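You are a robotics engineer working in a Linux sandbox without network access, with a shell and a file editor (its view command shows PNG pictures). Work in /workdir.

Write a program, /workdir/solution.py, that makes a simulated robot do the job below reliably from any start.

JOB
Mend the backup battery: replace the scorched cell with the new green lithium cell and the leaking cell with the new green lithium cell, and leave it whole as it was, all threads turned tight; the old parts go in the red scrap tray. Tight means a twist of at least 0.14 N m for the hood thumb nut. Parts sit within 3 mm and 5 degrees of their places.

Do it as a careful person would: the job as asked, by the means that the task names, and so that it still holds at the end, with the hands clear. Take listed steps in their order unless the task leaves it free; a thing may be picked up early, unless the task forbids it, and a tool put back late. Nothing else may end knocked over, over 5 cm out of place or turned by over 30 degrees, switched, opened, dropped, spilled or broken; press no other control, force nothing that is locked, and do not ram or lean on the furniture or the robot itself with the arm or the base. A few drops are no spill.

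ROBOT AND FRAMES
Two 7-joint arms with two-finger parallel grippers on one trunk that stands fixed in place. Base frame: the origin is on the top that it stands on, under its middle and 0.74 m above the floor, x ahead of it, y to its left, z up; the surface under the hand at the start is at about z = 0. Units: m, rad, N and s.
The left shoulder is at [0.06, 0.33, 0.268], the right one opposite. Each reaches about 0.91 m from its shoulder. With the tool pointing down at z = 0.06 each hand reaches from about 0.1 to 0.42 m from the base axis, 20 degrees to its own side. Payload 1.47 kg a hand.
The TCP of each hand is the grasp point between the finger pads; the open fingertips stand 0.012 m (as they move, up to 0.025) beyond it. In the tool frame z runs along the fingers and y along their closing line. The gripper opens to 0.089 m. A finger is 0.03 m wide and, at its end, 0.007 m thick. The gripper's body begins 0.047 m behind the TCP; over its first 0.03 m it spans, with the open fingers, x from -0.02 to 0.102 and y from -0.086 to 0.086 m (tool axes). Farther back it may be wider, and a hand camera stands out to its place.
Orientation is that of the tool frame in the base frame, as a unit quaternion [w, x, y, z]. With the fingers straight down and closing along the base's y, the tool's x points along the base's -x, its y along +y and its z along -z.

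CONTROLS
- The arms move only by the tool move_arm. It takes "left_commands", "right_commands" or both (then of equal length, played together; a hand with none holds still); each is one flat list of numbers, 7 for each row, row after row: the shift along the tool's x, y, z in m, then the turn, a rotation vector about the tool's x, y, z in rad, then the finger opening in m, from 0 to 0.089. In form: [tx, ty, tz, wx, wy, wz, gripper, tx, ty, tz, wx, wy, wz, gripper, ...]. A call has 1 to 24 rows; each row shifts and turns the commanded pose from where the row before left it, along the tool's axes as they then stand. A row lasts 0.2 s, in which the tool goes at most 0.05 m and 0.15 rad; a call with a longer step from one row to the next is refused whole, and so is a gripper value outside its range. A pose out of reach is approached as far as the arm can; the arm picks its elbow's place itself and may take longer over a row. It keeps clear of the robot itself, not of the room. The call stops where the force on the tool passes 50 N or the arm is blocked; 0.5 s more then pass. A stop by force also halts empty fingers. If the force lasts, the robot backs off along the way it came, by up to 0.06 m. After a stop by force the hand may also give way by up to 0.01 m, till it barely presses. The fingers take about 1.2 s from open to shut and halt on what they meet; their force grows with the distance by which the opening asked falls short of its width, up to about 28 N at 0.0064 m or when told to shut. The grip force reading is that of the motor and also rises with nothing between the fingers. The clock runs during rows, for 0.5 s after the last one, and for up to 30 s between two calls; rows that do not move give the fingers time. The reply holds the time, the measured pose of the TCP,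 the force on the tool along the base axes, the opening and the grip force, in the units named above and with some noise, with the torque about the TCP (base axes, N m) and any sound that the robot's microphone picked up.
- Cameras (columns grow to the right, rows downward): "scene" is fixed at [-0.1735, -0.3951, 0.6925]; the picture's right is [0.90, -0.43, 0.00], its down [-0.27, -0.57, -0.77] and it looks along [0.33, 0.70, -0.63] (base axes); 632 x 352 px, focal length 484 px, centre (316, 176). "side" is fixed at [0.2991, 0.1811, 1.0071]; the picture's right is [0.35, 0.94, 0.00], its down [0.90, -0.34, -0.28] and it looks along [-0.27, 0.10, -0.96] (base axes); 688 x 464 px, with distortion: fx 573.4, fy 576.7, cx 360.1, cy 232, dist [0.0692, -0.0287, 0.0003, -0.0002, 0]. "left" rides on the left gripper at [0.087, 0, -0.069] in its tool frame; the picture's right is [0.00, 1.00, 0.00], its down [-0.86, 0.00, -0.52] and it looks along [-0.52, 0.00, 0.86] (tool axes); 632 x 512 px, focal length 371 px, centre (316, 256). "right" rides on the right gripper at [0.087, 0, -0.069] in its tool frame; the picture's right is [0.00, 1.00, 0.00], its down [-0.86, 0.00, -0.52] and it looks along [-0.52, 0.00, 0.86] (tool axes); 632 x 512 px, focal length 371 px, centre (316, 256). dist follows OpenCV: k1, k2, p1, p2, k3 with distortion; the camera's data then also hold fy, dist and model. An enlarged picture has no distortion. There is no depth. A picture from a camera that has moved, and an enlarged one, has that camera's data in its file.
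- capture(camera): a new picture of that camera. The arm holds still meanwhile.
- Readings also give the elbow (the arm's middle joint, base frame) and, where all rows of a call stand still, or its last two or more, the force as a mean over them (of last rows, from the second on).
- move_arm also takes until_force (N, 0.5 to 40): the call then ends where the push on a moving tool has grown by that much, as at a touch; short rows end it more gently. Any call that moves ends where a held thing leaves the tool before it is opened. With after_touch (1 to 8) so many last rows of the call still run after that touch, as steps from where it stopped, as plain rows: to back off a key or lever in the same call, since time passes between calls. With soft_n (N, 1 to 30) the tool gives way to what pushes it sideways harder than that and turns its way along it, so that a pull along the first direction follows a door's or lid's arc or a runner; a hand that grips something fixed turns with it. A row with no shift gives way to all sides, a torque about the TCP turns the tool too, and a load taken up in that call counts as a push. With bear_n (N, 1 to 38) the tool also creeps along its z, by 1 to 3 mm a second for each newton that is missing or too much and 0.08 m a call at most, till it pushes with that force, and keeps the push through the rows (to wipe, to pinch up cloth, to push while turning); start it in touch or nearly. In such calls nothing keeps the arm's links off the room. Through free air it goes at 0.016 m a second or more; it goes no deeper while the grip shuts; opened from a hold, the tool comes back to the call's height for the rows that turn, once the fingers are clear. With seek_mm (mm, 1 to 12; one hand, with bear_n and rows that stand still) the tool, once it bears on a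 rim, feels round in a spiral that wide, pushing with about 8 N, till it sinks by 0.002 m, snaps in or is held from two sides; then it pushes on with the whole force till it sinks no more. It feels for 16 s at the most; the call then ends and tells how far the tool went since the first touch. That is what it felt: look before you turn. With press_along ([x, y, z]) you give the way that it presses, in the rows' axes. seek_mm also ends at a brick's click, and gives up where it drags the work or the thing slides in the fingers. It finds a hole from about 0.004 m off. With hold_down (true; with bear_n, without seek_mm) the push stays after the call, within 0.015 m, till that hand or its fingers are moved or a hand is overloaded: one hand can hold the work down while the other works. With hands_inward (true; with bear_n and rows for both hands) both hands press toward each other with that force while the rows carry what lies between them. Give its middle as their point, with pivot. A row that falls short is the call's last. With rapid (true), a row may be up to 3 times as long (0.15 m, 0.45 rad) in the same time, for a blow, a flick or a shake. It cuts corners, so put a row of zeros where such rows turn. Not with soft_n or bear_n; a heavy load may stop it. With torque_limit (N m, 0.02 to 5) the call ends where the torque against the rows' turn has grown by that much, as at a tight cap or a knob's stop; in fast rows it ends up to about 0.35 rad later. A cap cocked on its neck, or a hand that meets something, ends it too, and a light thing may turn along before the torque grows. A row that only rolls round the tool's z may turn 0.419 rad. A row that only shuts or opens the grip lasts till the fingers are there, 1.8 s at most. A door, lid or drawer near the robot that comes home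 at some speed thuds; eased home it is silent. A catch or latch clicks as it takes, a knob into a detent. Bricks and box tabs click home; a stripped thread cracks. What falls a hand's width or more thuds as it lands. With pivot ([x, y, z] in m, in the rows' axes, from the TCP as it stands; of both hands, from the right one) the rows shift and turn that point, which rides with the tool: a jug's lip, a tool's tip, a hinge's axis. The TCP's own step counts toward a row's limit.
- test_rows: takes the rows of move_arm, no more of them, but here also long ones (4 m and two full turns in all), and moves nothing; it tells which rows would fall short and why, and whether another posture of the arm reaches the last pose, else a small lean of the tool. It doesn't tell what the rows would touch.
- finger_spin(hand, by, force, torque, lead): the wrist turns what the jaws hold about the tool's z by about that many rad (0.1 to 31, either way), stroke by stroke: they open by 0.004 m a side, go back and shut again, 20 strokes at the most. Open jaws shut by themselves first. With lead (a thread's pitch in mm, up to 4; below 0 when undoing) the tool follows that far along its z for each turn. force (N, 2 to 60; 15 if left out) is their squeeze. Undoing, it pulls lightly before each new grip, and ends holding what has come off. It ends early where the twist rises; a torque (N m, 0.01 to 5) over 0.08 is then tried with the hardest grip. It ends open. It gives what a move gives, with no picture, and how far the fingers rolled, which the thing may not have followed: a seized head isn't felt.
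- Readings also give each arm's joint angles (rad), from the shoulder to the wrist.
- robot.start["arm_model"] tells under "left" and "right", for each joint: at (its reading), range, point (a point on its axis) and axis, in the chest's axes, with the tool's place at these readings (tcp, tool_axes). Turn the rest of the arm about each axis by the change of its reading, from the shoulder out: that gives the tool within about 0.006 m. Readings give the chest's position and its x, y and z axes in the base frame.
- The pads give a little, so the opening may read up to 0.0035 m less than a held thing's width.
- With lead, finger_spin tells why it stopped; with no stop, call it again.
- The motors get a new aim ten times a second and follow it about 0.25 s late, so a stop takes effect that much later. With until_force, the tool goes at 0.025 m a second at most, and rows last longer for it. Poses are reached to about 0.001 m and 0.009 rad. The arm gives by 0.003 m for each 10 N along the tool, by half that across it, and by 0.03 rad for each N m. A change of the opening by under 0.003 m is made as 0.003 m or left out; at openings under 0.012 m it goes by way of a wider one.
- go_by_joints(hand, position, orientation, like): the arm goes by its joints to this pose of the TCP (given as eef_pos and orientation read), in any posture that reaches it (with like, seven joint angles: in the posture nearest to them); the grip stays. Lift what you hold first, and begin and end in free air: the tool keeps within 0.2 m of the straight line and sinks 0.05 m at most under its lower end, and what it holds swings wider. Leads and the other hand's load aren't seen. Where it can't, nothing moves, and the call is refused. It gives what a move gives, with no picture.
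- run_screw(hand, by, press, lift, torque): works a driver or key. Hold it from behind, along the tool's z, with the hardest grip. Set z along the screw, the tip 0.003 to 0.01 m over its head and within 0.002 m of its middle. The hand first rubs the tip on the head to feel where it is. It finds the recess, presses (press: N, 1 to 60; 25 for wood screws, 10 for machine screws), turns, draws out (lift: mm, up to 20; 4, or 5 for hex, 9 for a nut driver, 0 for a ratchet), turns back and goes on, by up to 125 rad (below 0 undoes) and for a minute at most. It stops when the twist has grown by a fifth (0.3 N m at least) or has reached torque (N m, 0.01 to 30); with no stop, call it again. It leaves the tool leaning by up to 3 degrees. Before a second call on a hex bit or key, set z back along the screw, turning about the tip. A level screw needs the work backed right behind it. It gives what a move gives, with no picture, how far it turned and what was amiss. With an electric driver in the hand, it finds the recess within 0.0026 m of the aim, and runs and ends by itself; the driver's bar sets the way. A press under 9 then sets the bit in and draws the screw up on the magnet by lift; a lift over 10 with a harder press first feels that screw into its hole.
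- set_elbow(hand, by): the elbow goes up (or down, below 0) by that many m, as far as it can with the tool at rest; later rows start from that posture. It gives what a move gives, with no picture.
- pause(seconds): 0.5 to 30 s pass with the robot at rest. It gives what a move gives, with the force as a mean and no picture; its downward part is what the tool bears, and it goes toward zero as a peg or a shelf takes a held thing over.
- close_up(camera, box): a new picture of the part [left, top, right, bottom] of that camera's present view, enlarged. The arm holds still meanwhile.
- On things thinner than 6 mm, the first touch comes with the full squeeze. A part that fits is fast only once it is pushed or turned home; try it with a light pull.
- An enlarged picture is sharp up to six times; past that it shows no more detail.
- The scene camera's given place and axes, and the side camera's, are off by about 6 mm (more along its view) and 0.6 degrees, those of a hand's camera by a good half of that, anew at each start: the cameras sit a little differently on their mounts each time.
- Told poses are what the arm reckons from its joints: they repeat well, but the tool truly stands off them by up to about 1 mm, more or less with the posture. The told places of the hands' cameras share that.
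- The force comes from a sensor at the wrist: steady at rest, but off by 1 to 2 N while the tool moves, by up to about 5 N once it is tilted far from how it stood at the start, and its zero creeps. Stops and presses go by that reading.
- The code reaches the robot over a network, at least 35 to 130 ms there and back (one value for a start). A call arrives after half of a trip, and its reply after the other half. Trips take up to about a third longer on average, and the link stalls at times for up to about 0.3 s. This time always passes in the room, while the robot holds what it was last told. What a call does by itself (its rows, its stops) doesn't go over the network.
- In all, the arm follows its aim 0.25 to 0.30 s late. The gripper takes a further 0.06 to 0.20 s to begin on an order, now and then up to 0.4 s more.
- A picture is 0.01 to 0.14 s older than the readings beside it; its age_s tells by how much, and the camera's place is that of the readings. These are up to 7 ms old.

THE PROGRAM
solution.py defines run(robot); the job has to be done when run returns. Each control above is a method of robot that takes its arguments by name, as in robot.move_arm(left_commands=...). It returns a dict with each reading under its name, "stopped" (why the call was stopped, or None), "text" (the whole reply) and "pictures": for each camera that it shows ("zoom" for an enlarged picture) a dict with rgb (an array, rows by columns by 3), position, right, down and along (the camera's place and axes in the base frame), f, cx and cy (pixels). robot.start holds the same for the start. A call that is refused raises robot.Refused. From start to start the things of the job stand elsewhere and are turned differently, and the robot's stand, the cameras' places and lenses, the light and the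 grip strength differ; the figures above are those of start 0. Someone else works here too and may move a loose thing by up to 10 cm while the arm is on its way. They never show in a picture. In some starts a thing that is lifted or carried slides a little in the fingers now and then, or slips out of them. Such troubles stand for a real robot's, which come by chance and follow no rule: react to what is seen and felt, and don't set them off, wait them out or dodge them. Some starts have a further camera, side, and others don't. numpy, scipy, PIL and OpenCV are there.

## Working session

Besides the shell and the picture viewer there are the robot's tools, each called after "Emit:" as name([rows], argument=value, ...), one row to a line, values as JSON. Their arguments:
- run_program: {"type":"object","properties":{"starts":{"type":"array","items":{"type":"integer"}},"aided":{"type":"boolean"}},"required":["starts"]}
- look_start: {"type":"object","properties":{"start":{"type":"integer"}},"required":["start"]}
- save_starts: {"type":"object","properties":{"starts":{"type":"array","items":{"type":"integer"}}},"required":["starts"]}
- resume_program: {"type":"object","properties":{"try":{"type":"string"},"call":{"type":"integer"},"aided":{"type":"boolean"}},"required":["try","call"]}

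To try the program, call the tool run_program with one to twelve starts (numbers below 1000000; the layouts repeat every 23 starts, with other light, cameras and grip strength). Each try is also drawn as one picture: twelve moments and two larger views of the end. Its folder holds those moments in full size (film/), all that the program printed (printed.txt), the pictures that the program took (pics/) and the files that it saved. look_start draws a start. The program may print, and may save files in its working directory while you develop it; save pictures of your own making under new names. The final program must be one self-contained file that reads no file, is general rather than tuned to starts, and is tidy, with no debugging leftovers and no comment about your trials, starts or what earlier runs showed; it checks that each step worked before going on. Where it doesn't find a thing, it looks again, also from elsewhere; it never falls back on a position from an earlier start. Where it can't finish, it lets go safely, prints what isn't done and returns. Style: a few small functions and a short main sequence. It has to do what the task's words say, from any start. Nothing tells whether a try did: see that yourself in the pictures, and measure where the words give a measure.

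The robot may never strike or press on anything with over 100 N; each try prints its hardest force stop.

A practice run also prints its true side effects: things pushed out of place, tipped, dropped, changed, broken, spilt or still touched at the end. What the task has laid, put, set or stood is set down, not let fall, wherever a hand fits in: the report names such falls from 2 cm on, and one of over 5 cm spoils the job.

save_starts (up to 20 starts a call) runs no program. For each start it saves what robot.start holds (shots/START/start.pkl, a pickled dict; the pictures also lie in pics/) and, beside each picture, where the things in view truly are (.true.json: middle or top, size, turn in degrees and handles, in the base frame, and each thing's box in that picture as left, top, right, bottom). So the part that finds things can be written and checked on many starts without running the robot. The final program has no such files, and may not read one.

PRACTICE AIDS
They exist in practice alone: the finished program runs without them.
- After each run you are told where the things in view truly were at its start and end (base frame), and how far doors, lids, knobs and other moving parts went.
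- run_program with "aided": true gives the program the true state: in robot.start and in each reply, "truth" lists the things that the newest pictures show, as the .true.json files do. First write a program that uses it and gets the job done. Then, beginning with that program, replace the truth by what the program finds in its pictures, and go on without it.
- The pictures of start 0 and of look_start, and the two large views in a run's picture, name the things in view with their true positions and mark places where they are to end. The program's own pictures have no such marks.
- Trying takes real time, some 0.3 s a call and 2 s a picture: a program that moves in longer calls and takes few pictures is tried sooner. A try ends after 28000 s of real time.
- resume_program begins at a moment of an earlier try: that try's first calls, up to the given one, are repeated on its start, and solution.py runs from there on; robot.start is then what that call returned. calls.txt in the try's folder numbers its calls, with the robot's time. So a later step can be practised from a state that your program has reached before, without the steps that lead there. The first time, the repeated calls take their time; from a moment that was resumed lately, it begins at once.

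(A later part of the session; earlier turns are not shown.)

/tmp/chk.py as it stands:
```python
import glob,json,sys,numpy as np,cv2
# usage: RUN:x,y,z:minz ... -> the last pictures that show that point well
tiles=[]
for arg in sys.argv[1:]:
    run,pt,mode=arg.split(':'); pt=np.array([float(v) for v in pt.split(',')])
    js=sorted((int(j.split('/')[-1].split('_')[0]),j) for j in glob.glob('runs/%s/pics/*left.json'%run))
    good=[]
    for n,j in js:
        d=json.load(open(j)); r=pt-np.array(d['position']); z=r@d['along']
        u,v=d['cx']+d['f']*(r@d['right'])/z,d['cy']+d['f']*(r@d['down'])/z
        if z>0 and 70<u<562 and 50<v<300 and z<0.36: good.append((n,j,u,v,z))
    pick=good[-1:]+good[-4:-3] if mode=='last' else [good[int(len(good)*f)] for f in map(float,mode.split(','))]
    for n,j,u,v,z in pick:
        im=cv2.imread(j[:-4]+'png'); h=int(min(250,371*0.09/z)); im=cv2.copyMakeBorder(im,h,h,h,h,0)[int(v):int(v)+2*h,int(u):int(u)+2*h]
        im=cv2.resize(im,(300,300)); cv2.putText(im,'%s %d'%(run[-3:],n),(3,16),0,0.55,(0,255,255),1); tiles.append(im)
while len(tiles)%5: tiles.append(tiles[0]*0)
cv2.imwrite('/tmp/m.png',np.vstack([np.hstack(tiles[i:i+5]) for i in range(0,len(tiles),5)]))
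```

View /tmp/m.png

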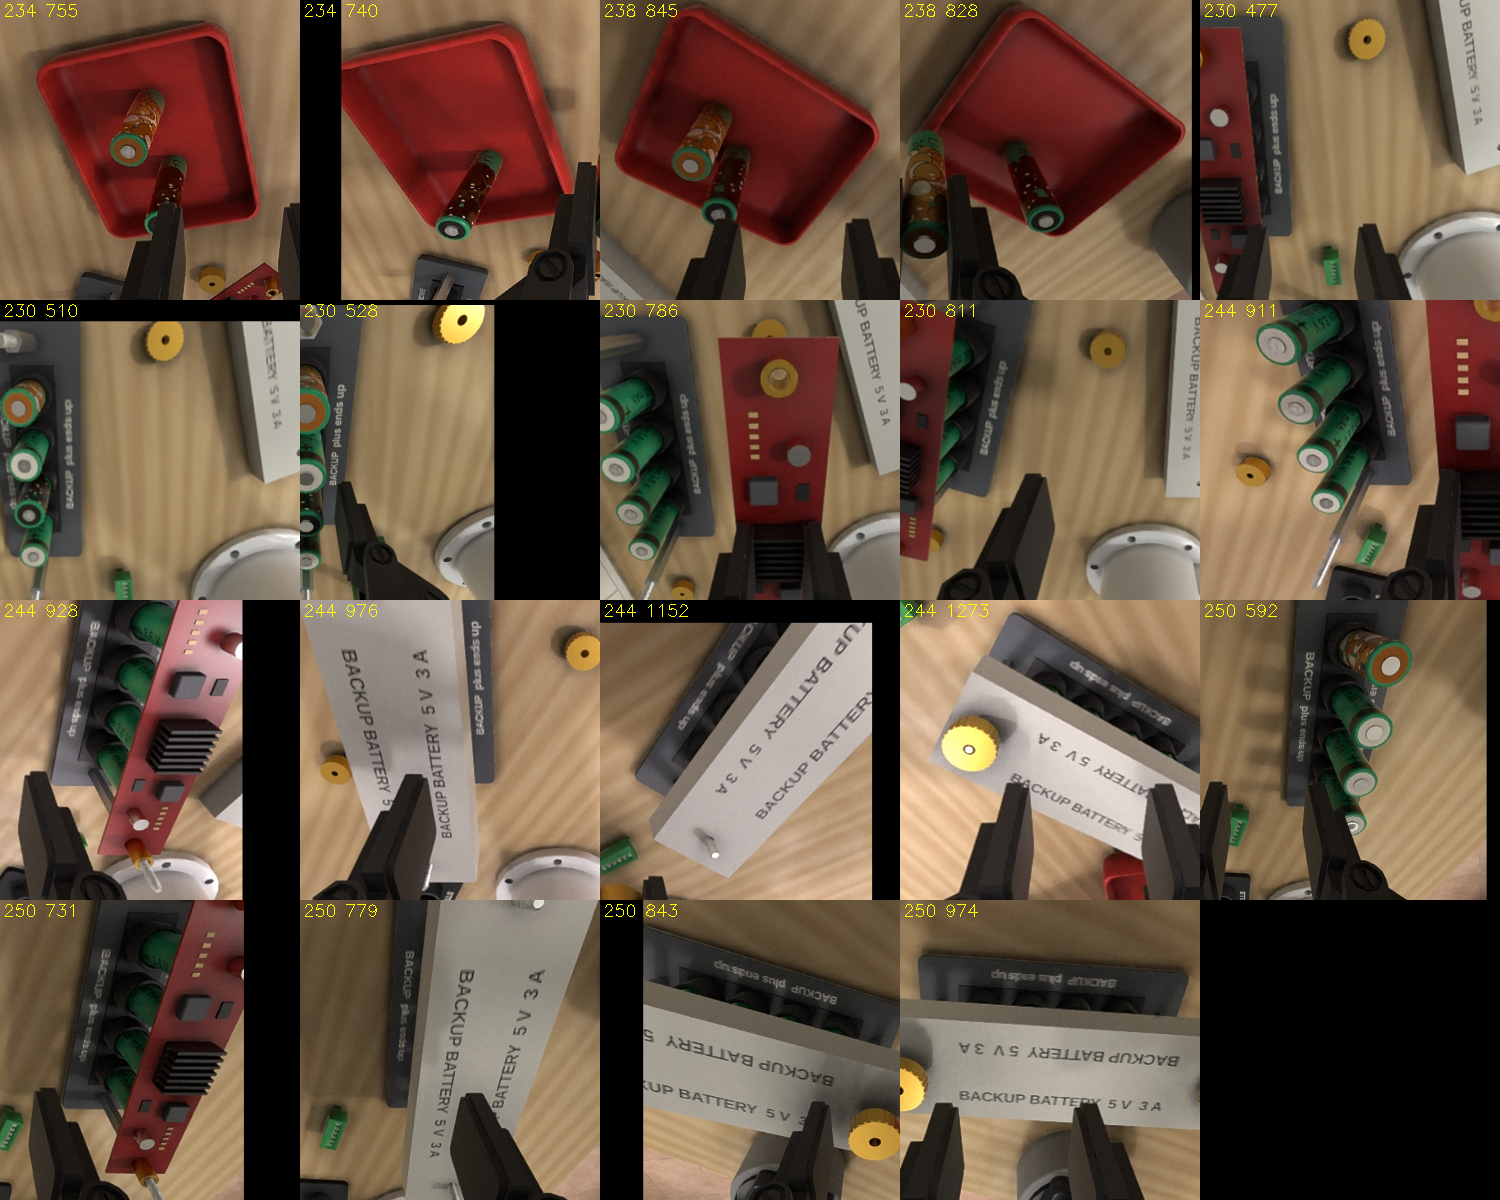

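Emit:
run_program(starts=[231,233,235,237,239,241,243,245,247,249,251])

```text
start 231: the program ran to its end; ended at 1190 s after 1208 calls; force stops 0; side effects: none; picture: runs/084_start231/film.png
truly, at the start (base frame, m): backup battery base middle [0.28, 0.077, 0.054], turned -66.0 degrees; green lithium cell middle [0.261, 0.118, 0.043], turned -66.0 degrees; green lithium cell middle [0.235, 0.388, 0.033], turned -23.0 degrees; green lithium cell middle [0.286, 0.064, 0.043], turned -66.0 degrees; green lithium cell middle [0.182, 0.297, 0.039], turned -64.0 degrees; grey battery hood middle [0.28, 0.077, 0.082], turned -66.0 degrees; hood thumb nut middle [0.249, 0.145, 0.1], turned -66.0 degrees; hood thumb nut middle [0.31, 0.01, 0.1], turned -66.0 degrees; scorched cell middle [0.274, 0.091, 0.043], turned -66.0 degrees; leaking cell middle [0.298, 0.036, 0.043], turned -66.0 degrees; red scrap tray top [0.264, -0.127, 0.004], turned 97.0 degrees; blue cloth middle [0.431, 0.425, 0.022], its own corners [[0.35, 0.464, 0.009], [0.375, 0.434, 0.001], [0.477, 0.326, 0.001], [0.423, 0.507, 0.006]], 21% lying open; battery leaflet middle [0.493, 0.104, 0.133], turned -89.0 degrees; teal t-shirt middle [0.479, -0.283, 0.035], its own corners (two of the hem, then the upper outer ends) [[0.56, -0.288, 0.002], [0.484, -0.306, 0.001], [0.463, -0.185, 0.001], [0.54, -0.356, 0.003]], the middle of its top edge [0.387, -0.231, 0.002], 17% lying open; red scrap tray middle [0.264, -0.127, 0.014], turned -83.0 degrees; new cell holder middle [0.171, 0.319, 0.01], turned -64.0 degrees
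truly, at the end (base frame, m): backup battery base middle [0.282, 0.077, 0.054], turned -67.0 degrees; green lithium cell middle [0.264, 0.119, 0.043], turned -67.0 degrees; green lithium cell middle [0.299, 0.036, 0.043], turned -113.0 degrees; green lithium cell middle [0.288, 0.064, 0.043], turned -67.0 degrees; green lithium cell middle [0.276, 0.091, 0.043], turned -125.0 degrees; red contact board middle [0.282, 0.077, 0.083], turned -67.0 degrees; grey battery hood middle [0.282, 0.077, 0.082], turned -68.0 degrees; hood thumb nut middle [0.253, 0.146, 0.1], turned 65.0 degrees; hood thumb nut middle [0.311, 0.009, 0.1], turned 102.0 degrees; scorched cell middle [0.262, -0.107, 0.037], turned -89.0 degrees; leaking cell middle [0.288, -0.125, 0.037], turned -30.0 degrees; red scrap tray top [0.264, -0.127, 0.004], turned 97.0 degrees; six pole terminal middle [0.188, 0.202, 0.011], turned -92.0 degrees; folded teal t-shirt middle [0.293, -0.511, 0.031], turned -89.0 degrees; folded teal t-shirt middle [0.301, -0.506, 0.01], turned -91.0 degrees; new cell holder middle [0.171, 0.319, 0.01], turned -64.0 degrees
The battery is mended.

start 233: the program ran to its end; ended at 1787 s after 1342 calls; force stops 0; side effects: none; picture: runs/084_start233/film.png
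truly, at the start (base frame, m): backup battery base middle [0.317, 0.258, 0.054], turned -94.0 degrees; green lithium cell middle [0.321, 0.303, 0.043], turned -94.0 degrees; green lithium cell middle [0.186, 0.469, 0.039], turned -100.0 degrees; green lithium cell middle [0.316, 0.243, 0.043], turned -94.0 degrees; green lithium cell middle [0.234, 0.374, 0.033], turned -132.0 degrees; red contact board middle [0.317, 0.258, 0.083], turned -94.0 degrees; grey battery hood middle [0.317, 0.258, 0.082], turned -94.0 degrees; hood thumb nut middle [0.323, 0.332, 0.1], turned -94.0 degrees; hood thumb nut middle [0.312, 0.184, 0.1], turned -94.0 degrees; scorched cell middle [0.319, 0.273, 0.043], turned -94.0 degrees; leaking cell middle [0.314, 0.213, 0.043], turned -94.0 degrees; red scrap tray top [0.247, 0.013, 0.004], turned 128.0 degrees; battery leaflet middle [0.48, 0.21, 0.133], turned -89.0 degrees; teal t-shirt middle [0.479, -0.183, 0.035], its own corners (two of the hem, then the upper outer ends) [[0.56, -0.187, 0.002], [0.484, -0.206, 0.001], [0.463, -0.084, 0.001], [0.54, -0.256, 0.003]], the middle of its top edge [0.387, -0.13, 0.002], 17% lying open; blue cloth middle [0.43, 0.525, 0.022], its own corners [[0.35, 0.564, 0.009], [0.375, 0.535, 0.001], [0.477, 0.426, 0.001], [0.423, 0.607, 0.006]], 21% lying open; red scrap tray middle [0.247, 0.013, 0.014], turned -52.0 degrees
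truly, at the end (base frame, m): backup battery base middle [0.318, 0.261, 0.054], turned -94.0 degrees; green lithium cell middle [0.322, 0.306, 0.043], turned -94.0 degrees; green lithium cell middle [0.314, 0.216, 0.043], turned 112.0 degrees; green lithium cell middle [0.317, 0.246, 0.043], turned -94.0 degrees; green lithium cell middle [0.32, 0.276, 0.043], turned 123.0 degrees; red contact board middle [0.319, 0.261, 0.083], turned -94.0 degrees; grey battery hood middle [0.318, 0.261, 0.082], turned -95.0 degrees; hood thumb nut middle [0.324, 0.335, 0.1], turned -5.0 degrees; hood thumb nut middle [0.312, 0.187, 0.1], turned 162.0 degrees; scorched cell middle [0.234, 0.028, 0.037], turned -90.0 degrees; leaking cell middle [0.23, 0.0, 0.037], turned -90.0 degrees; red scrap tray top [0.247, 0.013, 0.004], turned 128.0 degrees; folded teal t-shirt middle [0.293, -0.411, 0.031], turned -89.0 degrees; relay box middle [0.228, -0.198, 0.013], turned -90.0 degrees; folded teal t-shirt middle [0.301, -0.406, 0.01], turned -91.0 degrees; red scrap tray middle [0.247, 0.013, 0.014], turned -52.0 degrees
take off nut: the nut has left the fingers
take off nut: the nut has left the fingers
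take off board: the board has left the fingers
mount nut: the nut is not where it should be
The battery is mended.

start 235: the program ran to its end; ended at 1256 s after 1009 calls; force stops 0; side effects: none; picture: runs/084_start235/film.png
truly, at the start (base frame, m): backup battery base middle [0.145, 0.067, 0.054], turned -86.0 degrees; green lithium cell middle [0.142, 0.112, 0.043], turned -86.0 degrees; green lithium cell middle [0.271, 0.304, 0.009], turned -97.0 degrees; green lithium cell middle [0.146, 0.052, 0.043], turned -86.0 degrees; green lithium cell middle [0.221, 0.272, 0.033], turned 22.0 degrees; red contact board middle [0.145, 0.067, 0.083], turned -86.0 degrees; grey battery hood middle [0.145, 0.067, 0.082], turned -86.0 degrees; hood thumb nut middle [0.14, 0.141, 0.1], turned -86.0 degrees; hood thumb nut middle [0.15, -0.006, 0.1], turned -86.0 degrees; scorched cell middle [0.144, 0.082, 0.043], turned -86.0 degrees; leaking cell middle [0.148, 0.022, 0.043], turned -86.0 degrees; red scrap tray top [0.16, -0.132, 0.004], turned 101.0 degrees; battery leaflet middle [0.415, 0.077, 0.133], turned -99.0 degrees; blue cloth middle [0.431, 0.425, 0.022], its own corners [[0.35, 0.464, 0.009], [0.375, 0.434, 0.001], [0.477, 0.326, 0.001], [0.423, 0.507, 0.006]], 21% lying open; new cell holder middle [0.198, 0.361, 0.01], turned -87.0 degrees; six pole terminal middle [0.188, 0.202, 0.011], turned -92.0 degrees
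truly, at the end (base frame, m): backup battery base middle [0.143, 0.074, 0.054], turned -91.0 degrees; green lithium cell middle [0.144, 0.118, 0.043], turned -91.0 degrees; green lithium cell middle [0.142, 0.029, 0.043], turned 150.0 degrees; green lithium cell middle [0.143, 0.059, 0.043], turned -91.0 degrees; green lithium cell middle [0.144, 0.089, 0.043], turned -45.0 degrees; red contact board middle [0.144, 0.073, 0.083], turned -91.0 degrees; grey battery hood middle [0.144, 0.074, 0.082], turned -91.0 degrees; hood thumb nut middle [0.145, 0.148, 0.1], turned 80.0 degrees; hood thumb nut middle [0.142, 0.0, 0.1], turned 12.0 degrees; scorched cell middle [0.157, -0.113, 0.037], turned -90.0 degrees; leaking cell middle [0.162, -0.149, 0.037], turned -90.0 degrees; red scrap tray top [0.16, -0.132, 0.004], turned 101.0 degrees; six pole terminal middle [0.188, 0.202, 0.011], turned -92.0 degrees; folded teal t-shirt middle [0.293, -0.511, 0.031], turned -89.0 degrees; folded teal t-shirt middle [0.301, -0.506, 0.01], turned -91.0 degrees; relay box middle [0.228, -0.298, 0.013], turned -90.0 degrees
The battery is mended.

start 237: the program ran to its end; ended at 1442 s after 1117 calls; force stops 0; side effects: none; picture: runs/084_start237/film.png
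truly, at the start (base frame, m): backup battery base middle [0.313, 0.306, 0.054], turned -95.0 degrees; green lithium cell middle [0.317, 0.351, 0.043], turned -95.0 degrees; green lithium cell middle [0.259, 0.429, 0.009], turned 127.0 degrees; green lithium cell middle [0.312, 0.291, 0.043], turned -95.0 degrees; green lithium cell middle [0.139, 0.492, 0.033], turned 23.0 degrees; red contact board middle [0.313, 0.306, 0.083], turned -95.0 degrees; grey battery hood middle [0.313, 0.306, 0.082], turned -95.0 degrees; hood thumb nut middle [0.319, 0.379, 0.1], turned -95.0 degrees; hood thumb nut middle [0.307, 0.232, 0.1], turned -95.0 degrees; scorched cell middle [0.314, 0.321, 0.043], turned -95.0 degrees; leaking cell middle [0.309, 0.261, 0.043], turned -95.0 degrees; red scrap tray top [0.247, 0.032, 0.004], turned -19.0 degrees; battery leaflet middle [0.5, 0.192, 0.133], turned -94.0 degrees; red scrap tray middle [0.247, 0.032, 0.014], turned 161.0 degrees; blue cloth middle [0.431, 0.525, 0.022], its own corners [[0.35, 0.564, 0.009], [0.375, 0.534, 0.001], [0.477, 0.426, 0.001], [0.423, 0.607, 0.006]], 21% lying open; teal t-shirt middle [0.479, -0.183, 0.035], its own corners (two of the hem, then the upper outer ends) [[0.56, -0.188, 0.002], [0.484, -0.206, 0.001], [0.463, -0.085, 0.001], [0.54, -0.256, 0.003]], the middle of its top edge [0.387, -0.131, 0.002], 17% lying open
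truly, at the end (base frame, m): backup battery base middle [0.311, 0.307, 0.054], turned -95.0 degrees; green lithium cell middle [0.315, 0.352, 0.043], turned -95.0 degrees; green lithium cell middle [0.307, 0.262, 0.043], turned -21.0 degrees; green lithium cell middle [0.31, 0.292, 0.043], turned -95.0 degrees; green lithium cell middle [0.312, 0.322, 0.043], turned 43.0 degrees; red contact board middle [0.311, 0.307, 0.083], turned -95.0 degrees; grey battery hood middle [0.311, 0.307, 0.082], turned -95.0 degrees; hood thumb nut middle [0.317, 0.381, 0.1], turned 72.0 degrees; hood thumb nut middle [0.304, 0.233, 0.1], turned 39.0 degrees; scorched cell middle [0.23, 0.036, 0.037], turned 89.0 degrees; leaking cell middle [0.266, 0.025, 0.037], turned -90.0 degrees; red scrap tray top [0.247, 0.032, 0.004], turned -19.0 degrees; folded teal t-shirt middle [0.293, -0.411, 0.031], turned -89.0 degrees; relay box middle [0.228, -0.198, 0.013], turned -90.0 degrees; folded teal t-shirt middle [0.301, -0.406, 0.01], turned -91.0 degrees; red scrap tray middle [0.247, 0.032, 0.014], turned 161.0 degrees
mount hood: the hood is not where it should be
The battery is mended.

start 239: the program ran to its end; ended at 1803 s after 1547 calls; force stops 0; side effects: none; picture: runs/084_start239/film.png
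truly, at the start (base frame, m): backup battery base middle [0.083, 0.149, 0.054], turned -106.0 degrees; green lithium cell middle [0.095, 0.193, 0.043], turned -106.0 degrees; green lithium cell middle [0.235, 0.35, 0.033], turned 143.0 degrees; green lithium cell middle [0.079, 0.135, 0.043], turned -106.0 degrees; green lithium cell middle [0.189, 0.41, 0.039], turned -130.0 degrees; red contact board middle [0.083, 0.149, 0.083], turned -106.0 degrees; grey battery hood middle [0.083, 0.149, 0.082], turned -106.0 degrees; hood thumb nut middle [0.103, 0.221, 0.1], turned -106.0 degrees; hood thumb nut middle [0.063, 0.078, 0.1], turned -106.0 degrees; scorched cell middle [0.087, 0.164, 0.043], turned -106.0 degrees; leaking cell middle [0.071, 0.106, 0.043], turned -106.0 degrees; red scrap tray top [0.268, -0.038, 0.004], turned 68.0 degrees; blue cloth middle [0.43, 0.475, 0.022], its own corners [[0.35, 0.515, 0.009], [0.375, 0.485, 0.001], [0.477, 0.376, 0.001], [0.423, 0.557, 0.006]], 21% lying open; battery leaflet middle [0.5, 0.107, 0.133], turned -94.0 degrees; new cell holder middle [0.167, 0.4, 0.01], turned -81.0 degrees; red scrap tray middle [0.268, -0.038, 0.014], turned -112.0 degrees
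truly, at the end (base frame, m): backup battery base middle [0.084, 0.149, 0.054], turned -106.0 degrees; green lithium cell middle [0.096, 0.192, 0.043], turned -106.0 degrees; green lithium cell middle [0.072, 0.106, 0.043], turned 22.0 degrees; green lithium cell middle [0.08, 0.135, 0.043], turned -106.0 degrees; green lithium cell middle [0.089, 0.164, 0.043], turned -27.0 degrees; red contact board middle [0.084, 0.149, 0.083], turned -106.0 degrees; grey battery hood middle [0.084, 0.149, 0.082], turned -106.0 degrees; hood thumb nut middle [0.104, 0.22, 0.1], turned 29.0 degrees; hood thumb nut middle [0.064, 0.078, 0.1], turned 66.0 degrees; scorched cell middle [0.245, -0.029, 0.037], turned -90.0 degrees; leaking cell middle [0.263, -0.054, 0.037], turned -60.0 degrees; red scrap tray top [0.268, -0.038, 0.004], turned 68.0 degrees; folded teal t-shirt middle [0.293, -0.461, 0.031], turned -89.0 degrees; folded teal t-shirt middle [0.301, -0.456, 0.01], turned -91.0 degrees; six pole terminal middle [0.188, 0.252, 0.011], turned -92.0 degrees; relay box middle [0.228, -0.248, 0.013], turned -90.0 degrees
take off nut: the nut has left the fingers
mount new cell: the new cell has left the fingers
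mount new cell: the new cell has left the fingers
The battery is mended.

start 241: the program ran to its end; ended at 1244 s after 983 calls; force stops 0; side effects: none; picture: runs/084_start241/film.png
truly, at the start (base frame, m): backup battery base middle [0.191, 0.165, 0.054], turned -95.0 degrees; green lithium cell middle [0.195, 0.21, 0.043], turned -95.0 degrees; green lithium cell middle [0.182, 0.496, 0.033], turned -46.0 degrees; green lithium cell middle [0.19, 0.15, 0.043], turned -95.0 degrees; green lithium cell middle [0.206, 0.443, 0.039], turned -56.0 degrees; red contact board middle [0.191, 0.165, 0.083], turned -95.0 degrees; grey battery hood middle [0.191, 0.165, 0.082], turned -95.0 degrees; hood thumb nut middle [0.198, 0.239, 0.1], turned -95.0 degrees; hood thumb nut middle [0.184, 0.092, 0.1], turned -95.0 degrees; scorched cell middle [0.192, 0.18, 0.043], turned -95.0 degrees; leaking cell middle [0.187, 0.12, 0.043], turned -95.0 degrees; red scrap tray top [0.196, -0.011, 0.004], turned 77.0 degrees; battery leaflet middle [0.472, 0.161, 0.133], turned -104.0 degrees; blue cloth middle [0.431, 0.525, 0.022], its own corners [[0.35, 0.564, 0.009], [0.375, 0.534, 0.001], [0.477, 0.426, 0.001], [0.423, 0.607, 0.006]], 21% lying open; teal t-shirt middle [0.479, -0.183, 0.035], its own corners (two of the hem, then the upper outer ends) [[0.56, -0.188, 0.002], [0.484, -0.206, 0.001], [0.463, -0.085, 0.001], [0.54, -0.256, 0.003]], the middle of its top edge [0.387, -0.131, 0.002], 17% lying open; new cell holder middle [0.21, 0.395, 0.01], turned -72.0 degrees
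truly, at the end (base frame, m): backup battery base middle [0.191, 0.165, 0.054], turned -95.0 degrees; green lithium cell middle [0.195, 0.21, 0.043], turned -95.0 degrees; green lithium cell middle [0.187, 0.12, 0.043], turned 164.0 degrees; green lithium cell middle [0.19, 0.15, 0.043], turned -95.0 degrees; green lithium cell middle [0.193, 0.18, 0.043], turned 166.0 degrees; red contact board middle [0.191, 0.165, 0.083], turned -95.0 degrees; grey battery hood middle [0.191, 0.165, 0.082], turned -95.0 degrees; hood thumb nut middle [0.198, 0.239, 0.1], turned 67.0 degrees; hood thumb nut middle [0.184, 0.092, 0.1], turned 52.0 degrees; scorched cell middle [0.201, 0.008, 0.037], turned -90.0 degrees; leaking cell middle [0.218, -0.017, 0.037], turned -60.0 degrees; red scrap tray top [0.196, -0.011, 0.004], turned 77.0 degrees; folded teal t-shirt middle [0.293, -0.411, 0.031], turned -89.0 degrees; folded teal t-shirt middle [0.301, -0.406, 0.01], turned -91.0 degrees; six pole terminal middle [0.188, 0.302, 0.011], turned -92.0 degrees; battery leaflet middle [0.472, 0.161, 0.133], turned -104.0 degrees
The battery is mended.

start 243: the program ran to its end; ended at 1149 s after 947 calls; force stops 0; side effects: none; picture: runs/084_start243/film.png
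truly, at the start (base frame, m): backup battery base middle [0.272, 0.181, 0.054], turned -53.0 degrees; green lithium cell middle [0.245, 0.217, 0.043], turned -53.0 degrees; green lithium cell middle [0.224, 0.42, 0.033], turned 68.0 degrees; green lithium cell middle [0.281, 0.169, 0.043], turned -53.0 degrees; green lithium cell middle [0.145, 0.495, 0.033], turned 104.0 degrees; red contact board middle [0.272, 0.181, 0.083], turned -53.0 degrees; grey battery hood middle [0.272, 0.181, 0.082], turned -53.0 degrees; hood thumb nut middle [0.227, 0.24, 0.1], turned -53.0 degrees; hood thumb nut middle [0.316, 0.121, 0.1], turned -53.0 degrees; scorched cell middle [0.263, 0.193, 0.043], turned -53.0 degrees; leaking cell middle [0.299, 0.145, 0.043], turned -53.0 degrees; red scrap tray top [0.189, -0.031, 0.004], turned 68.0 degrees; battery leaflet middle [0.491, 0.188, 0.133], turned -92.0 degrees; blue cloth middle [0.43, 0.525, 0.022], its own corners [[0.35, 0.565, 0.009], [0.375, 0.535, 0.001], [0.477, 0.426, 0.001], [0.423, 0.607, 0.006]], 21% lying open; teal t-shirt middle [0.479, -0.183, 0.035], its own corners (two of the hem, then the upper outer ends) [[0.56, -0.187, 0.002], [0.484, -0.206, 0.001], [0.463, -0.084, 0.001], [0.54, -0.256, 0.003]], the middle of its top edge [0.387, -0.13, 0.002], 17% lying open; red scrap tray middle [0.189, -0.031, 0.014], turned -112.0 degrees
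truly, at the end (base frame, m): backup battery base middle [0.263, 0.172, 0.054], turned -54.0 degrees; green lithium cell middle [0.236, 0.208, 0.043], turned -54.0 degrees; green lithium cell middle [0.254, 0.184, 0.043], turned -11.0 degrees; green lithium cell middle [0.272, 0.16, 0.043], turned -54.0 degrees; green lithium cell middle [0.289, 0.136, 0.043], turned -7.0 degrees; red contact board middle [0.263, 0.172, 0.083], turned -54.0 degrees; grey battery hood middle [0.263, 0.172, 0.082], turned -54.0 degrees; hood thumb nut middle [0.219, 0.232, 0.1], turned 112.0 degrees; hood thumb nut middle [0.307, 0.113, 0.1], turned 124.0 degrees; scorched cell middle [0.167, -0.022, 0.037], turned -90.0 degrees; leaking cell middle [0.181, -0.049, 0.037], turned -60.0 degrees; red scrap tray top [0.189, -0.031, 0.004], turned 68.0 degrees; folded teal t-shirt middle [0.293, -0.411, 0.031], turned -89.0 degrees; six pole terminal middle [0.188, 0.302, 0.011], turned -92.0 degrees; folded teal t-shirt middle [0.301, -0.406, 0.01], turned -91.0 degrees; new cell holder middle [0.156, 0.394, 0.01], turned -100.0 degrees
The battery is mended.

start 245: the program ran to its end; ended at 1546 s after 1195 calls; force stops 0; side effects: none; picture: runs/084_start245/film.png
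truly, at the start (base frame, m): backup battery base middle [0.281, 0.09, 0.054], turned -72.0 degrees; green lithium cell middle [0.267, 0.133, 0.043], turned -72.0 degrees; green lithium cell middle [0.15, 0.251, 0.009], turned -79.0 degrees; green lithium cell middle [0.286, 0.076, 0.043], turned -72.0 degrees; green lithium cell middle [0.25, 0.392, 0.009], turned 165.0 degrees; grey battery hood middle [0.281, 0.09, 0.082], turned -72.0 degrees; hood thumb nut middle [0.258, 0.161, 0.1], turned -72.0 degrees; hood thumb nut middle [0.304, 0.02, 0.1], turned -72.0 degrees; scorched cell middle [0.276, 0.105, 0.043], turned -72.0 degrees; leaking cell middle [0.295, 0.047, 0.043], turned -72.0 degrees; red scrap tray top [0.236, -0.091, 0.004], turned 87.0 degrees; battery leaflet middle [0.478, 0.089, 0.133], turned -95.0 degrees; blue cloth middle [0.43, 0.425, 0.022], its own corners [[0.35, 0.465, 0.009], [0.375, 0.435, 0.001], [0.477, 0.326, 0.001], [0.423, 0.507, 0.006]], 21% lying open; teal t-shirt middle [0.479, -0.283, 0.035], its own corners (two of the hem, then the upper outer ends) [[0.56, -0.287, 0.002], [0.484, -0.306, 0.001], [0.463, -0.184, 0.001], [0.54, -0.356, 0.003]], the middle of its top edge [0.387, -0.23, 0.002], 17% lying open; new cell holder middle [0.216, 0.309, 0.01], turned -96.0 degrees; red scrap tray middle [0.236, -0.091, 0.014], turned -93.0 degrees
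truly, at the end (base frame, m): backup battery base middle [0.274, 0.09, 0.054], turned -72.0 degrees; green lithium cell middle [0.26, 0.133, 0.043], turned -72.0 degrees; green lithium cell middle [0.288, 0.047, 0.043], turned -162.0 degrees; green lithium cell middle [0.279, 0.076, 0.043], turned -72.0 degrees; green lithium cell middle [0.27, 0.105, 0.043], turned 153.0 degrees; red contact board middle [0.275, 0.09, 0.083], turned -72.0 degrees; grey battery hood middle [0.274, 0.091, 0.082], turned -72.0 degrees; hood thumb nut middle [0.251, 0.161, 0.1], turned 96.0 degrees; hood thumb nut middle [0.298, 0.02, 0.1], turned 169.0 degrees; scorched cell middle [0.237, -0.072, 0.037], turned -90.0 degrees; leaking cell middle [0.261, -0.093, 0.037], turned -51.0 degrees; red scrap tray top [0.236, -0.091, 0.004], turned 87.0 degrees; red scrap tray middle [0.236, -0.091, 0.014], turned -93.0 degrees; folded teal t-shirt middle [0.293, -0.511, 0.031], turned -89.0 degrees; folded teal t-shirt middle [0.302, -0.506, 0.01], turned -91.0 degrees; relay box middle [0.228, -0.298, 0.013], turned -90.0 degrees
stand up spares: the new cell has left the fingers
The battery is mended.

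start 247: the program ran to its end; ended at 1389 s after 1121 calls; force stops 0; side effects: none; picture: runs/084_start247/film.png
truly, at the start (base frame, m): backup battery base middle [0.288, 0.159, 0.054], turned -91.0 degrees; green lithium cell middle [0.289, 0.204, 0.043], turned -91.0 degrees; green lithium cell middle [0.192, 0.228, 0.009], turned 118.0 degrees; green lithium cell middle [0.288, 0.144, 0.043], turned -91.0 degrees; green lithium cell middle [0.241, 0.288, 0.009], turned 16.0 degrees; red contact board middle [0.288, 0.159, 0.083], turned -91.0 degrees; grey battery hood middle [0.288, 0.159, 0.082], turned -91.0 degrees; hood thumb nut middle [0.289, 0.233, 0.1], turned -91.0 degrees; hood thumb nut middle [0.287, 0.085, 0.1], turned -91.0 degrees; scorched cell middle [0.288, 0.174, 0.043], turned -91.0 degrees; leaking cell middle [0.287, 0.114, 0.043], turned -91.0 degrees; red scrap tray top [0.135, -0.041, 0.004], turned -176.0 degrees; battery leaflet middle [0.438, 0.059, 0.133], turned -90.0 degrees; blue cloth middle [0.43, 0.425, 0.022], its own corners [[0.35, 0.465, 0.009], [0.375, 0.435, 0.001], [0.477, 0.326, 0.001], [0.423, 0.507, 0.006]], 21% lying open; new cell holder middle [0.209, 0.365, 0.01], turned -74.0 degrees; six pole terminal middle [0.192, 0.194, 0.011], turned -95.0 degrees
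truly, at the end (base frame, m): backup battery base middle [0.289, 0.158, 0.054], turned -91.0 degrees; green lithium cell middle [0.289, 0.203, 0.043], turned -90.0 degrees; green lithium cell middle [0.289, 0.173, 0.043], turned 165.0 degrees; green lithium cell middle [0.288, 0.143, 0.043], turned -91.0 degrees; green lithium cell middle [0.288, 0.113, 0.043], turned -166.0 degrees; red contact board middle [0.289, 0.158, 0.083], turned -91.0 degrees; grey battery hood middle [0.289, 0.158, 0.082], turned -91.0 degrees; hood thumb nut middle [0.289, 0.232, 0.1], turned 165.0 degrees; hood thumb nut middle [0.288, 0.084, 0.1], turned 42.0 degrees; red scrap tray top [0.135, -0.041, 0.004], turned -176.0 degrees; folded teal t-shirt middle [0.293, -0.511, 0.031], turned -89.0 degrees; six pole terminal middle [0.192, 0.194, 0.011], turned -95.0 degrees; battery leaflet middle [0.438, 0.059, 0.133], turned -90.0 degrees; folded teal t-shirt middle [0.302, -0.506, 0.01], turned -91.0 degrees; new cell holder middle [0.209, 0.365, 0.01], turned -74.0 degrees; blue cloth middle [0.43, 0.425, 0.022], its own corners [[0.35, 0.465, 0.009], [0.375, 0.435, 0.001], [0.477, 0.326, 0.001], [0.423, 0.507, 0.006]], 21% lying open
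The battery is mended.

start 249: the program ran to its end; ended at 1299 s after 1223 calls; force stops 0; side effects: none; picture: runs/084_start249/film.png
truly, at the start (base frame, m): backup battery base middle [0.253, 0.174, 0.054], turned -130.0 degrees; green lithium cell middle [0.282, 0.209, 0.043], turned -130.0 degrees; green lithium cell middle [0.154, 0.515, 0.009], turned 9.0 degrees; green lithium cell middle [0.243, 0.163, 0.043], turned -130.0 degrees; green lithium cell middle [0.206, 0.369, 0.033], turned -16.0 degrees; red contact board middle [0.253, 0.174, 0.083], turned -130.0 degrees; grey battery hood middle [0.253, 0.174, 0.082], turned -130.0 degrees; hood thumb nut middle [0.301, 0.231, 0.1], turned -130.0 degrees; hood thumb nut middle [0.205, 0.118, 0.1], turned -130.0 degrees; scorched cell middle [0.262, 0.186, 0.043], turned -130.0 degrees; leaking cell middle [0.224, 0.14, 0.043], turned -130.0 degrees; red scrap tray top [0.166, -0.03, 0.004], turned 102.0 degrees; battery leaflet middle [0.471, 0.156, 0.133], turned -89.0 degrees; blue cloth middle [0.43, 0.525, 0.022], its own corners [[0.35, 0.565, 0.009], [0.375, 0.535, 0.001], [0.477, 0.426, 0.001], [0.423, 0.607, 0.006]], 21% lying open; teal t-shirt middle [0.479, -0.183, 0.035], its own corners (two of the hem, then the upper outer ends) [[0.56, -0.187, 0.002], [0.484, -0.206, 0.001], [0.463, -0.084, 0.001], [0.54, -0.256, 0.003]], the middle of its top edge [0.387, -0.13, 0.002], 17% lying open; red scrap tray middle [0.166, -0.03, 0.014], turned -78.0 degrees
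truly, at the end (base frame, m): backup battery base middle [0.252, 0.176, 0.054], turned -131.0 degrees; green lithium cell middle [0.282, 0.21, 0.043], turned -131.0 degrees; green lithium cell middle [0.223, 0.142, 0.043], turned 159.0 degrees; green lithium cell middle [0.242, 0.164, 0.043], turned -131.0 degrees; green lithium cell middle [0.262, 0.187, 0.043], turned 14.0 degrees; red contact board middle [0.252, 0.176, 0.083], turned -131.0 degrees; grey battery hood middle [0.252, 0.176, 0.082], turned -131.0 degrees; hood thumb nut middle [0.3, 0.232, 0.1], turned 17.0 degrees; hood thumb nut middle [0.204, 0.12, 0.1], turned 2.0 degrees; scorched cell middle [0.161, -0.009, 0.037], turned 82.0 degrees; leaking cell middle [0.17, -0.048, 0.037], turned -90.0 degrees; red scrap tray top [0.166, -0.03, 0.004], turned 102.0 degrees; folded teal t-shirt middle [0.293, -0.411, 0.031], turned -89.0 degrees; folded teal t-shirt middle [0.301, -0.406, 0.01], turned -91.0 degrees; six pole terminal middle [0.188, 0.302, 0.011], turned -92.0 degrees; red scrap tray middle [0.166, -0.03, 0.014], turned -78.0 degrees
The battery is mended.

start 251: the program ran to its end; ended at 1222 s after 991 calls; force stops 0; side effects: none; picture: runs/084_start251/film.png
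truly, at the start (base frame, m): backup battery base middle [0.111, 0.162, 0.054], turned -81.0 degrees; green lithium cell middle [0.104, 0.207, 0.043], turned -81.0 degrees; green lithium cell middle [0.226, 0.397, 0.033], turned 171.0 degrees; green lithium cell middle [0.113, 0.147, 0.043], turned -81.0 degrees; green lithium cell middle [0.227, 0.279, 0.033], turned 66.0 degrees; red contact board middle [0.111, 0.162, 0.083], turned -81.0 degrees; grey battery hood middle [0.111, 0.162, 0.082], turned -81.0 degrees; hood thumb nut middle [0.1, 0.235, 0.1], turned -81.0 degrees; hood thumb nut middle [0.122, 0.089, 0.1], turned -81.0 degrees; scorched cell middle [0.109, 0.177, 0.043], turned -81.0 degrees; leaking cell middle [0.118, 0.118, 0.043], turned -81.0 degrees; red scrap tray top [0.221, -0.12, 0.004], turned 152.0 degrees; battery leaflet middle [0.448, 0.078, 0.133], turned -85.0 degrees; blue cloth middle [0.43, 0.425, 0.022], its own corners [[0.35, 0.465, 0.009], [0.375, 0.435, 0.001], [0.477, 0.326, 0.001], [0.423, 0.507, 0.006]], 21% lying open; teal t-shirt middle [0.479, -0.283, 0.035], its own corners (two of the hem, then the upper outer ends) [[0.56, -0.287, 0.002], [0.484, -0.306, 0.001], [0.463, -0.184, 0.001], [0.54, -0.356, 0.003]], the middle of its top edge [0.387, -0.23, 0.002], 17% lying open; new cell holder middle [0.158, 0.345, 0.01], turned -84.0 degrees
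truly, at the end (base frame, m): backup battery base middle [0.11, 0.163, 0.054], turned -81.0 degrees; green lithium cell middle [0.103, 0.207, 0.043], turned -81.0 degrees; green lithium cell middle [0.117, 0.118, 0.043], turned 73.0 degrees; green lithium cell middle [0.112, 0.148, 0.043], turned -81.0 degrees; green lithium cell middle [0.108, 0.177, 0.043], turned 6.0 degrees; red contact board middle [0.11, 0.162, 0.083], turned -81.0 degrees; grey battery hood middle [0.11, 0.162, 0.082], turned -81.0 degrees; hood thumb nut middle [0.099, 0.236, 0.1], turned 45.0 degrees; hood thumb nut middle [0.121, 0.09, 0.1], turned 48.0 degrees; scorched cell middle [0.233, -0.098, 0.037], turned -90.0 degrees; leaking cell middle [0.235, -0.129, 0.037], turned -90.0 degrees; red scrap tray top [0.221, -0.12, 0.004], turned 152.0 degrees; six pole terminal middle [0.188, 0.202, 0.011], turned -92.0 degrees; folded teal t-shirt middle [0.293, -0.511, 0.031], turned -89.0 degrees; folded teal t-shirt middle [0.302, -0.506, 0.01], turned -91.0 degrees; relay box middle [0.228, -0.298, 0.013], turned -90.0 degrees
The battery is mended.
```

```bash
cd /workdir; python3 /tmp/chk.py 084_start247:0.135,-0.041,0.03:last; cmp solution.py /tmp/solution_082.py && cmp solution.py runs/084_start251/solution.py && echo "same file"; grep -nE "open\(|note\(|truth|pickle|sys\.|/workdir|#" solution.py; head -12 solution.py; grep -h "" runs/08[234]_*/printed.txt | sort | uniq -c; echo; grep -l "left the fingers" runs/08[234]_*/printed.txt; echo; grep -lE "not where|not between" runs/08[234]_*/printed.txt
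```

```text
same file
208:# Colour classes: least and greatest log(red/green), log(green/blue) and log brightness.
445:# The parts, each in its own frame: origin in the middle of its top, x along its length.
479:# kind: marks, body, height of the grip, width between the fingers, depth to which it is threaded on or in
797:# Grips of a small part that lies: the hand's yaw against its top end, the tilt, the distance from that end and an offset.
"""Mends the backup battery with the left arm and its camera.

The bench is mapped and the parts are found by fitting their outlines and colours to the pictures.
The nuts, the hood and the board come off, the two bad cells go to the tray, the new ones go in,
and all is put together again. Each step checks its result; after a mishap the bench is looked over anew.
"""
import contextlib
import functools
import itertools

import cv2
import numpy as np
     25 The battery is mended.
      1 mount board: the board is not between the fingers
      1 mount hood: the hood is not where it should be
      3 mount new cell: the new cell has left the fingers
      3 mount nut: the nut has left the fingers
      1 mount nut: the nut is not between the fingers
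      2 mount nut: the nut is not where it should be
      1 stand up spares: the new cell has left the fingers
      3 take off board: the board has left the fingers
      3 take off nut: the nut has left the fingers

runs/082_start220/printed.txt
runs/083_start232/printed.txt
runs/083_start250/printed.txt
runs/083_start252/printed.txt
runs/084_start233/printed.txt
runs/084_start239/printed.txt
runs/084_start245/printed.txt

runs/083_start232/printed.txt
runs/083_start240/printed.txt
runs/083_start252/printed.txt
runs/084_start233/printed.txt
runs/084_start237/printed.txt
```

View /tmp/m.png

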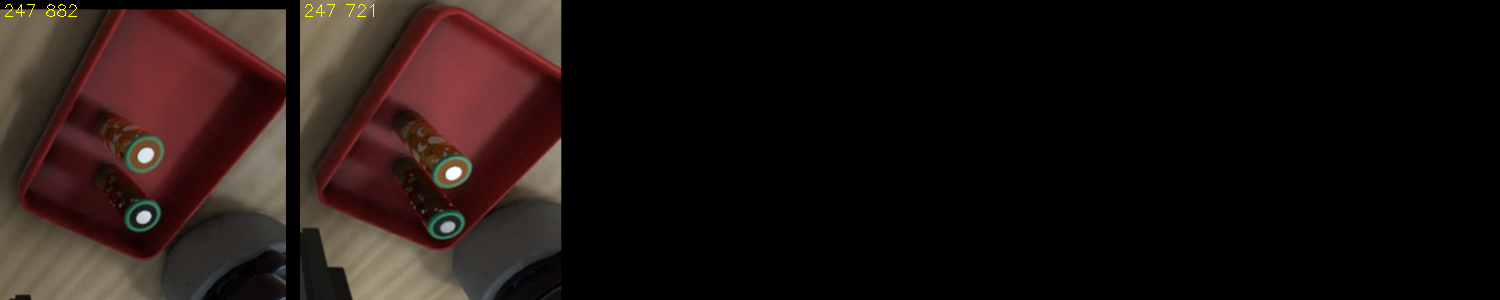

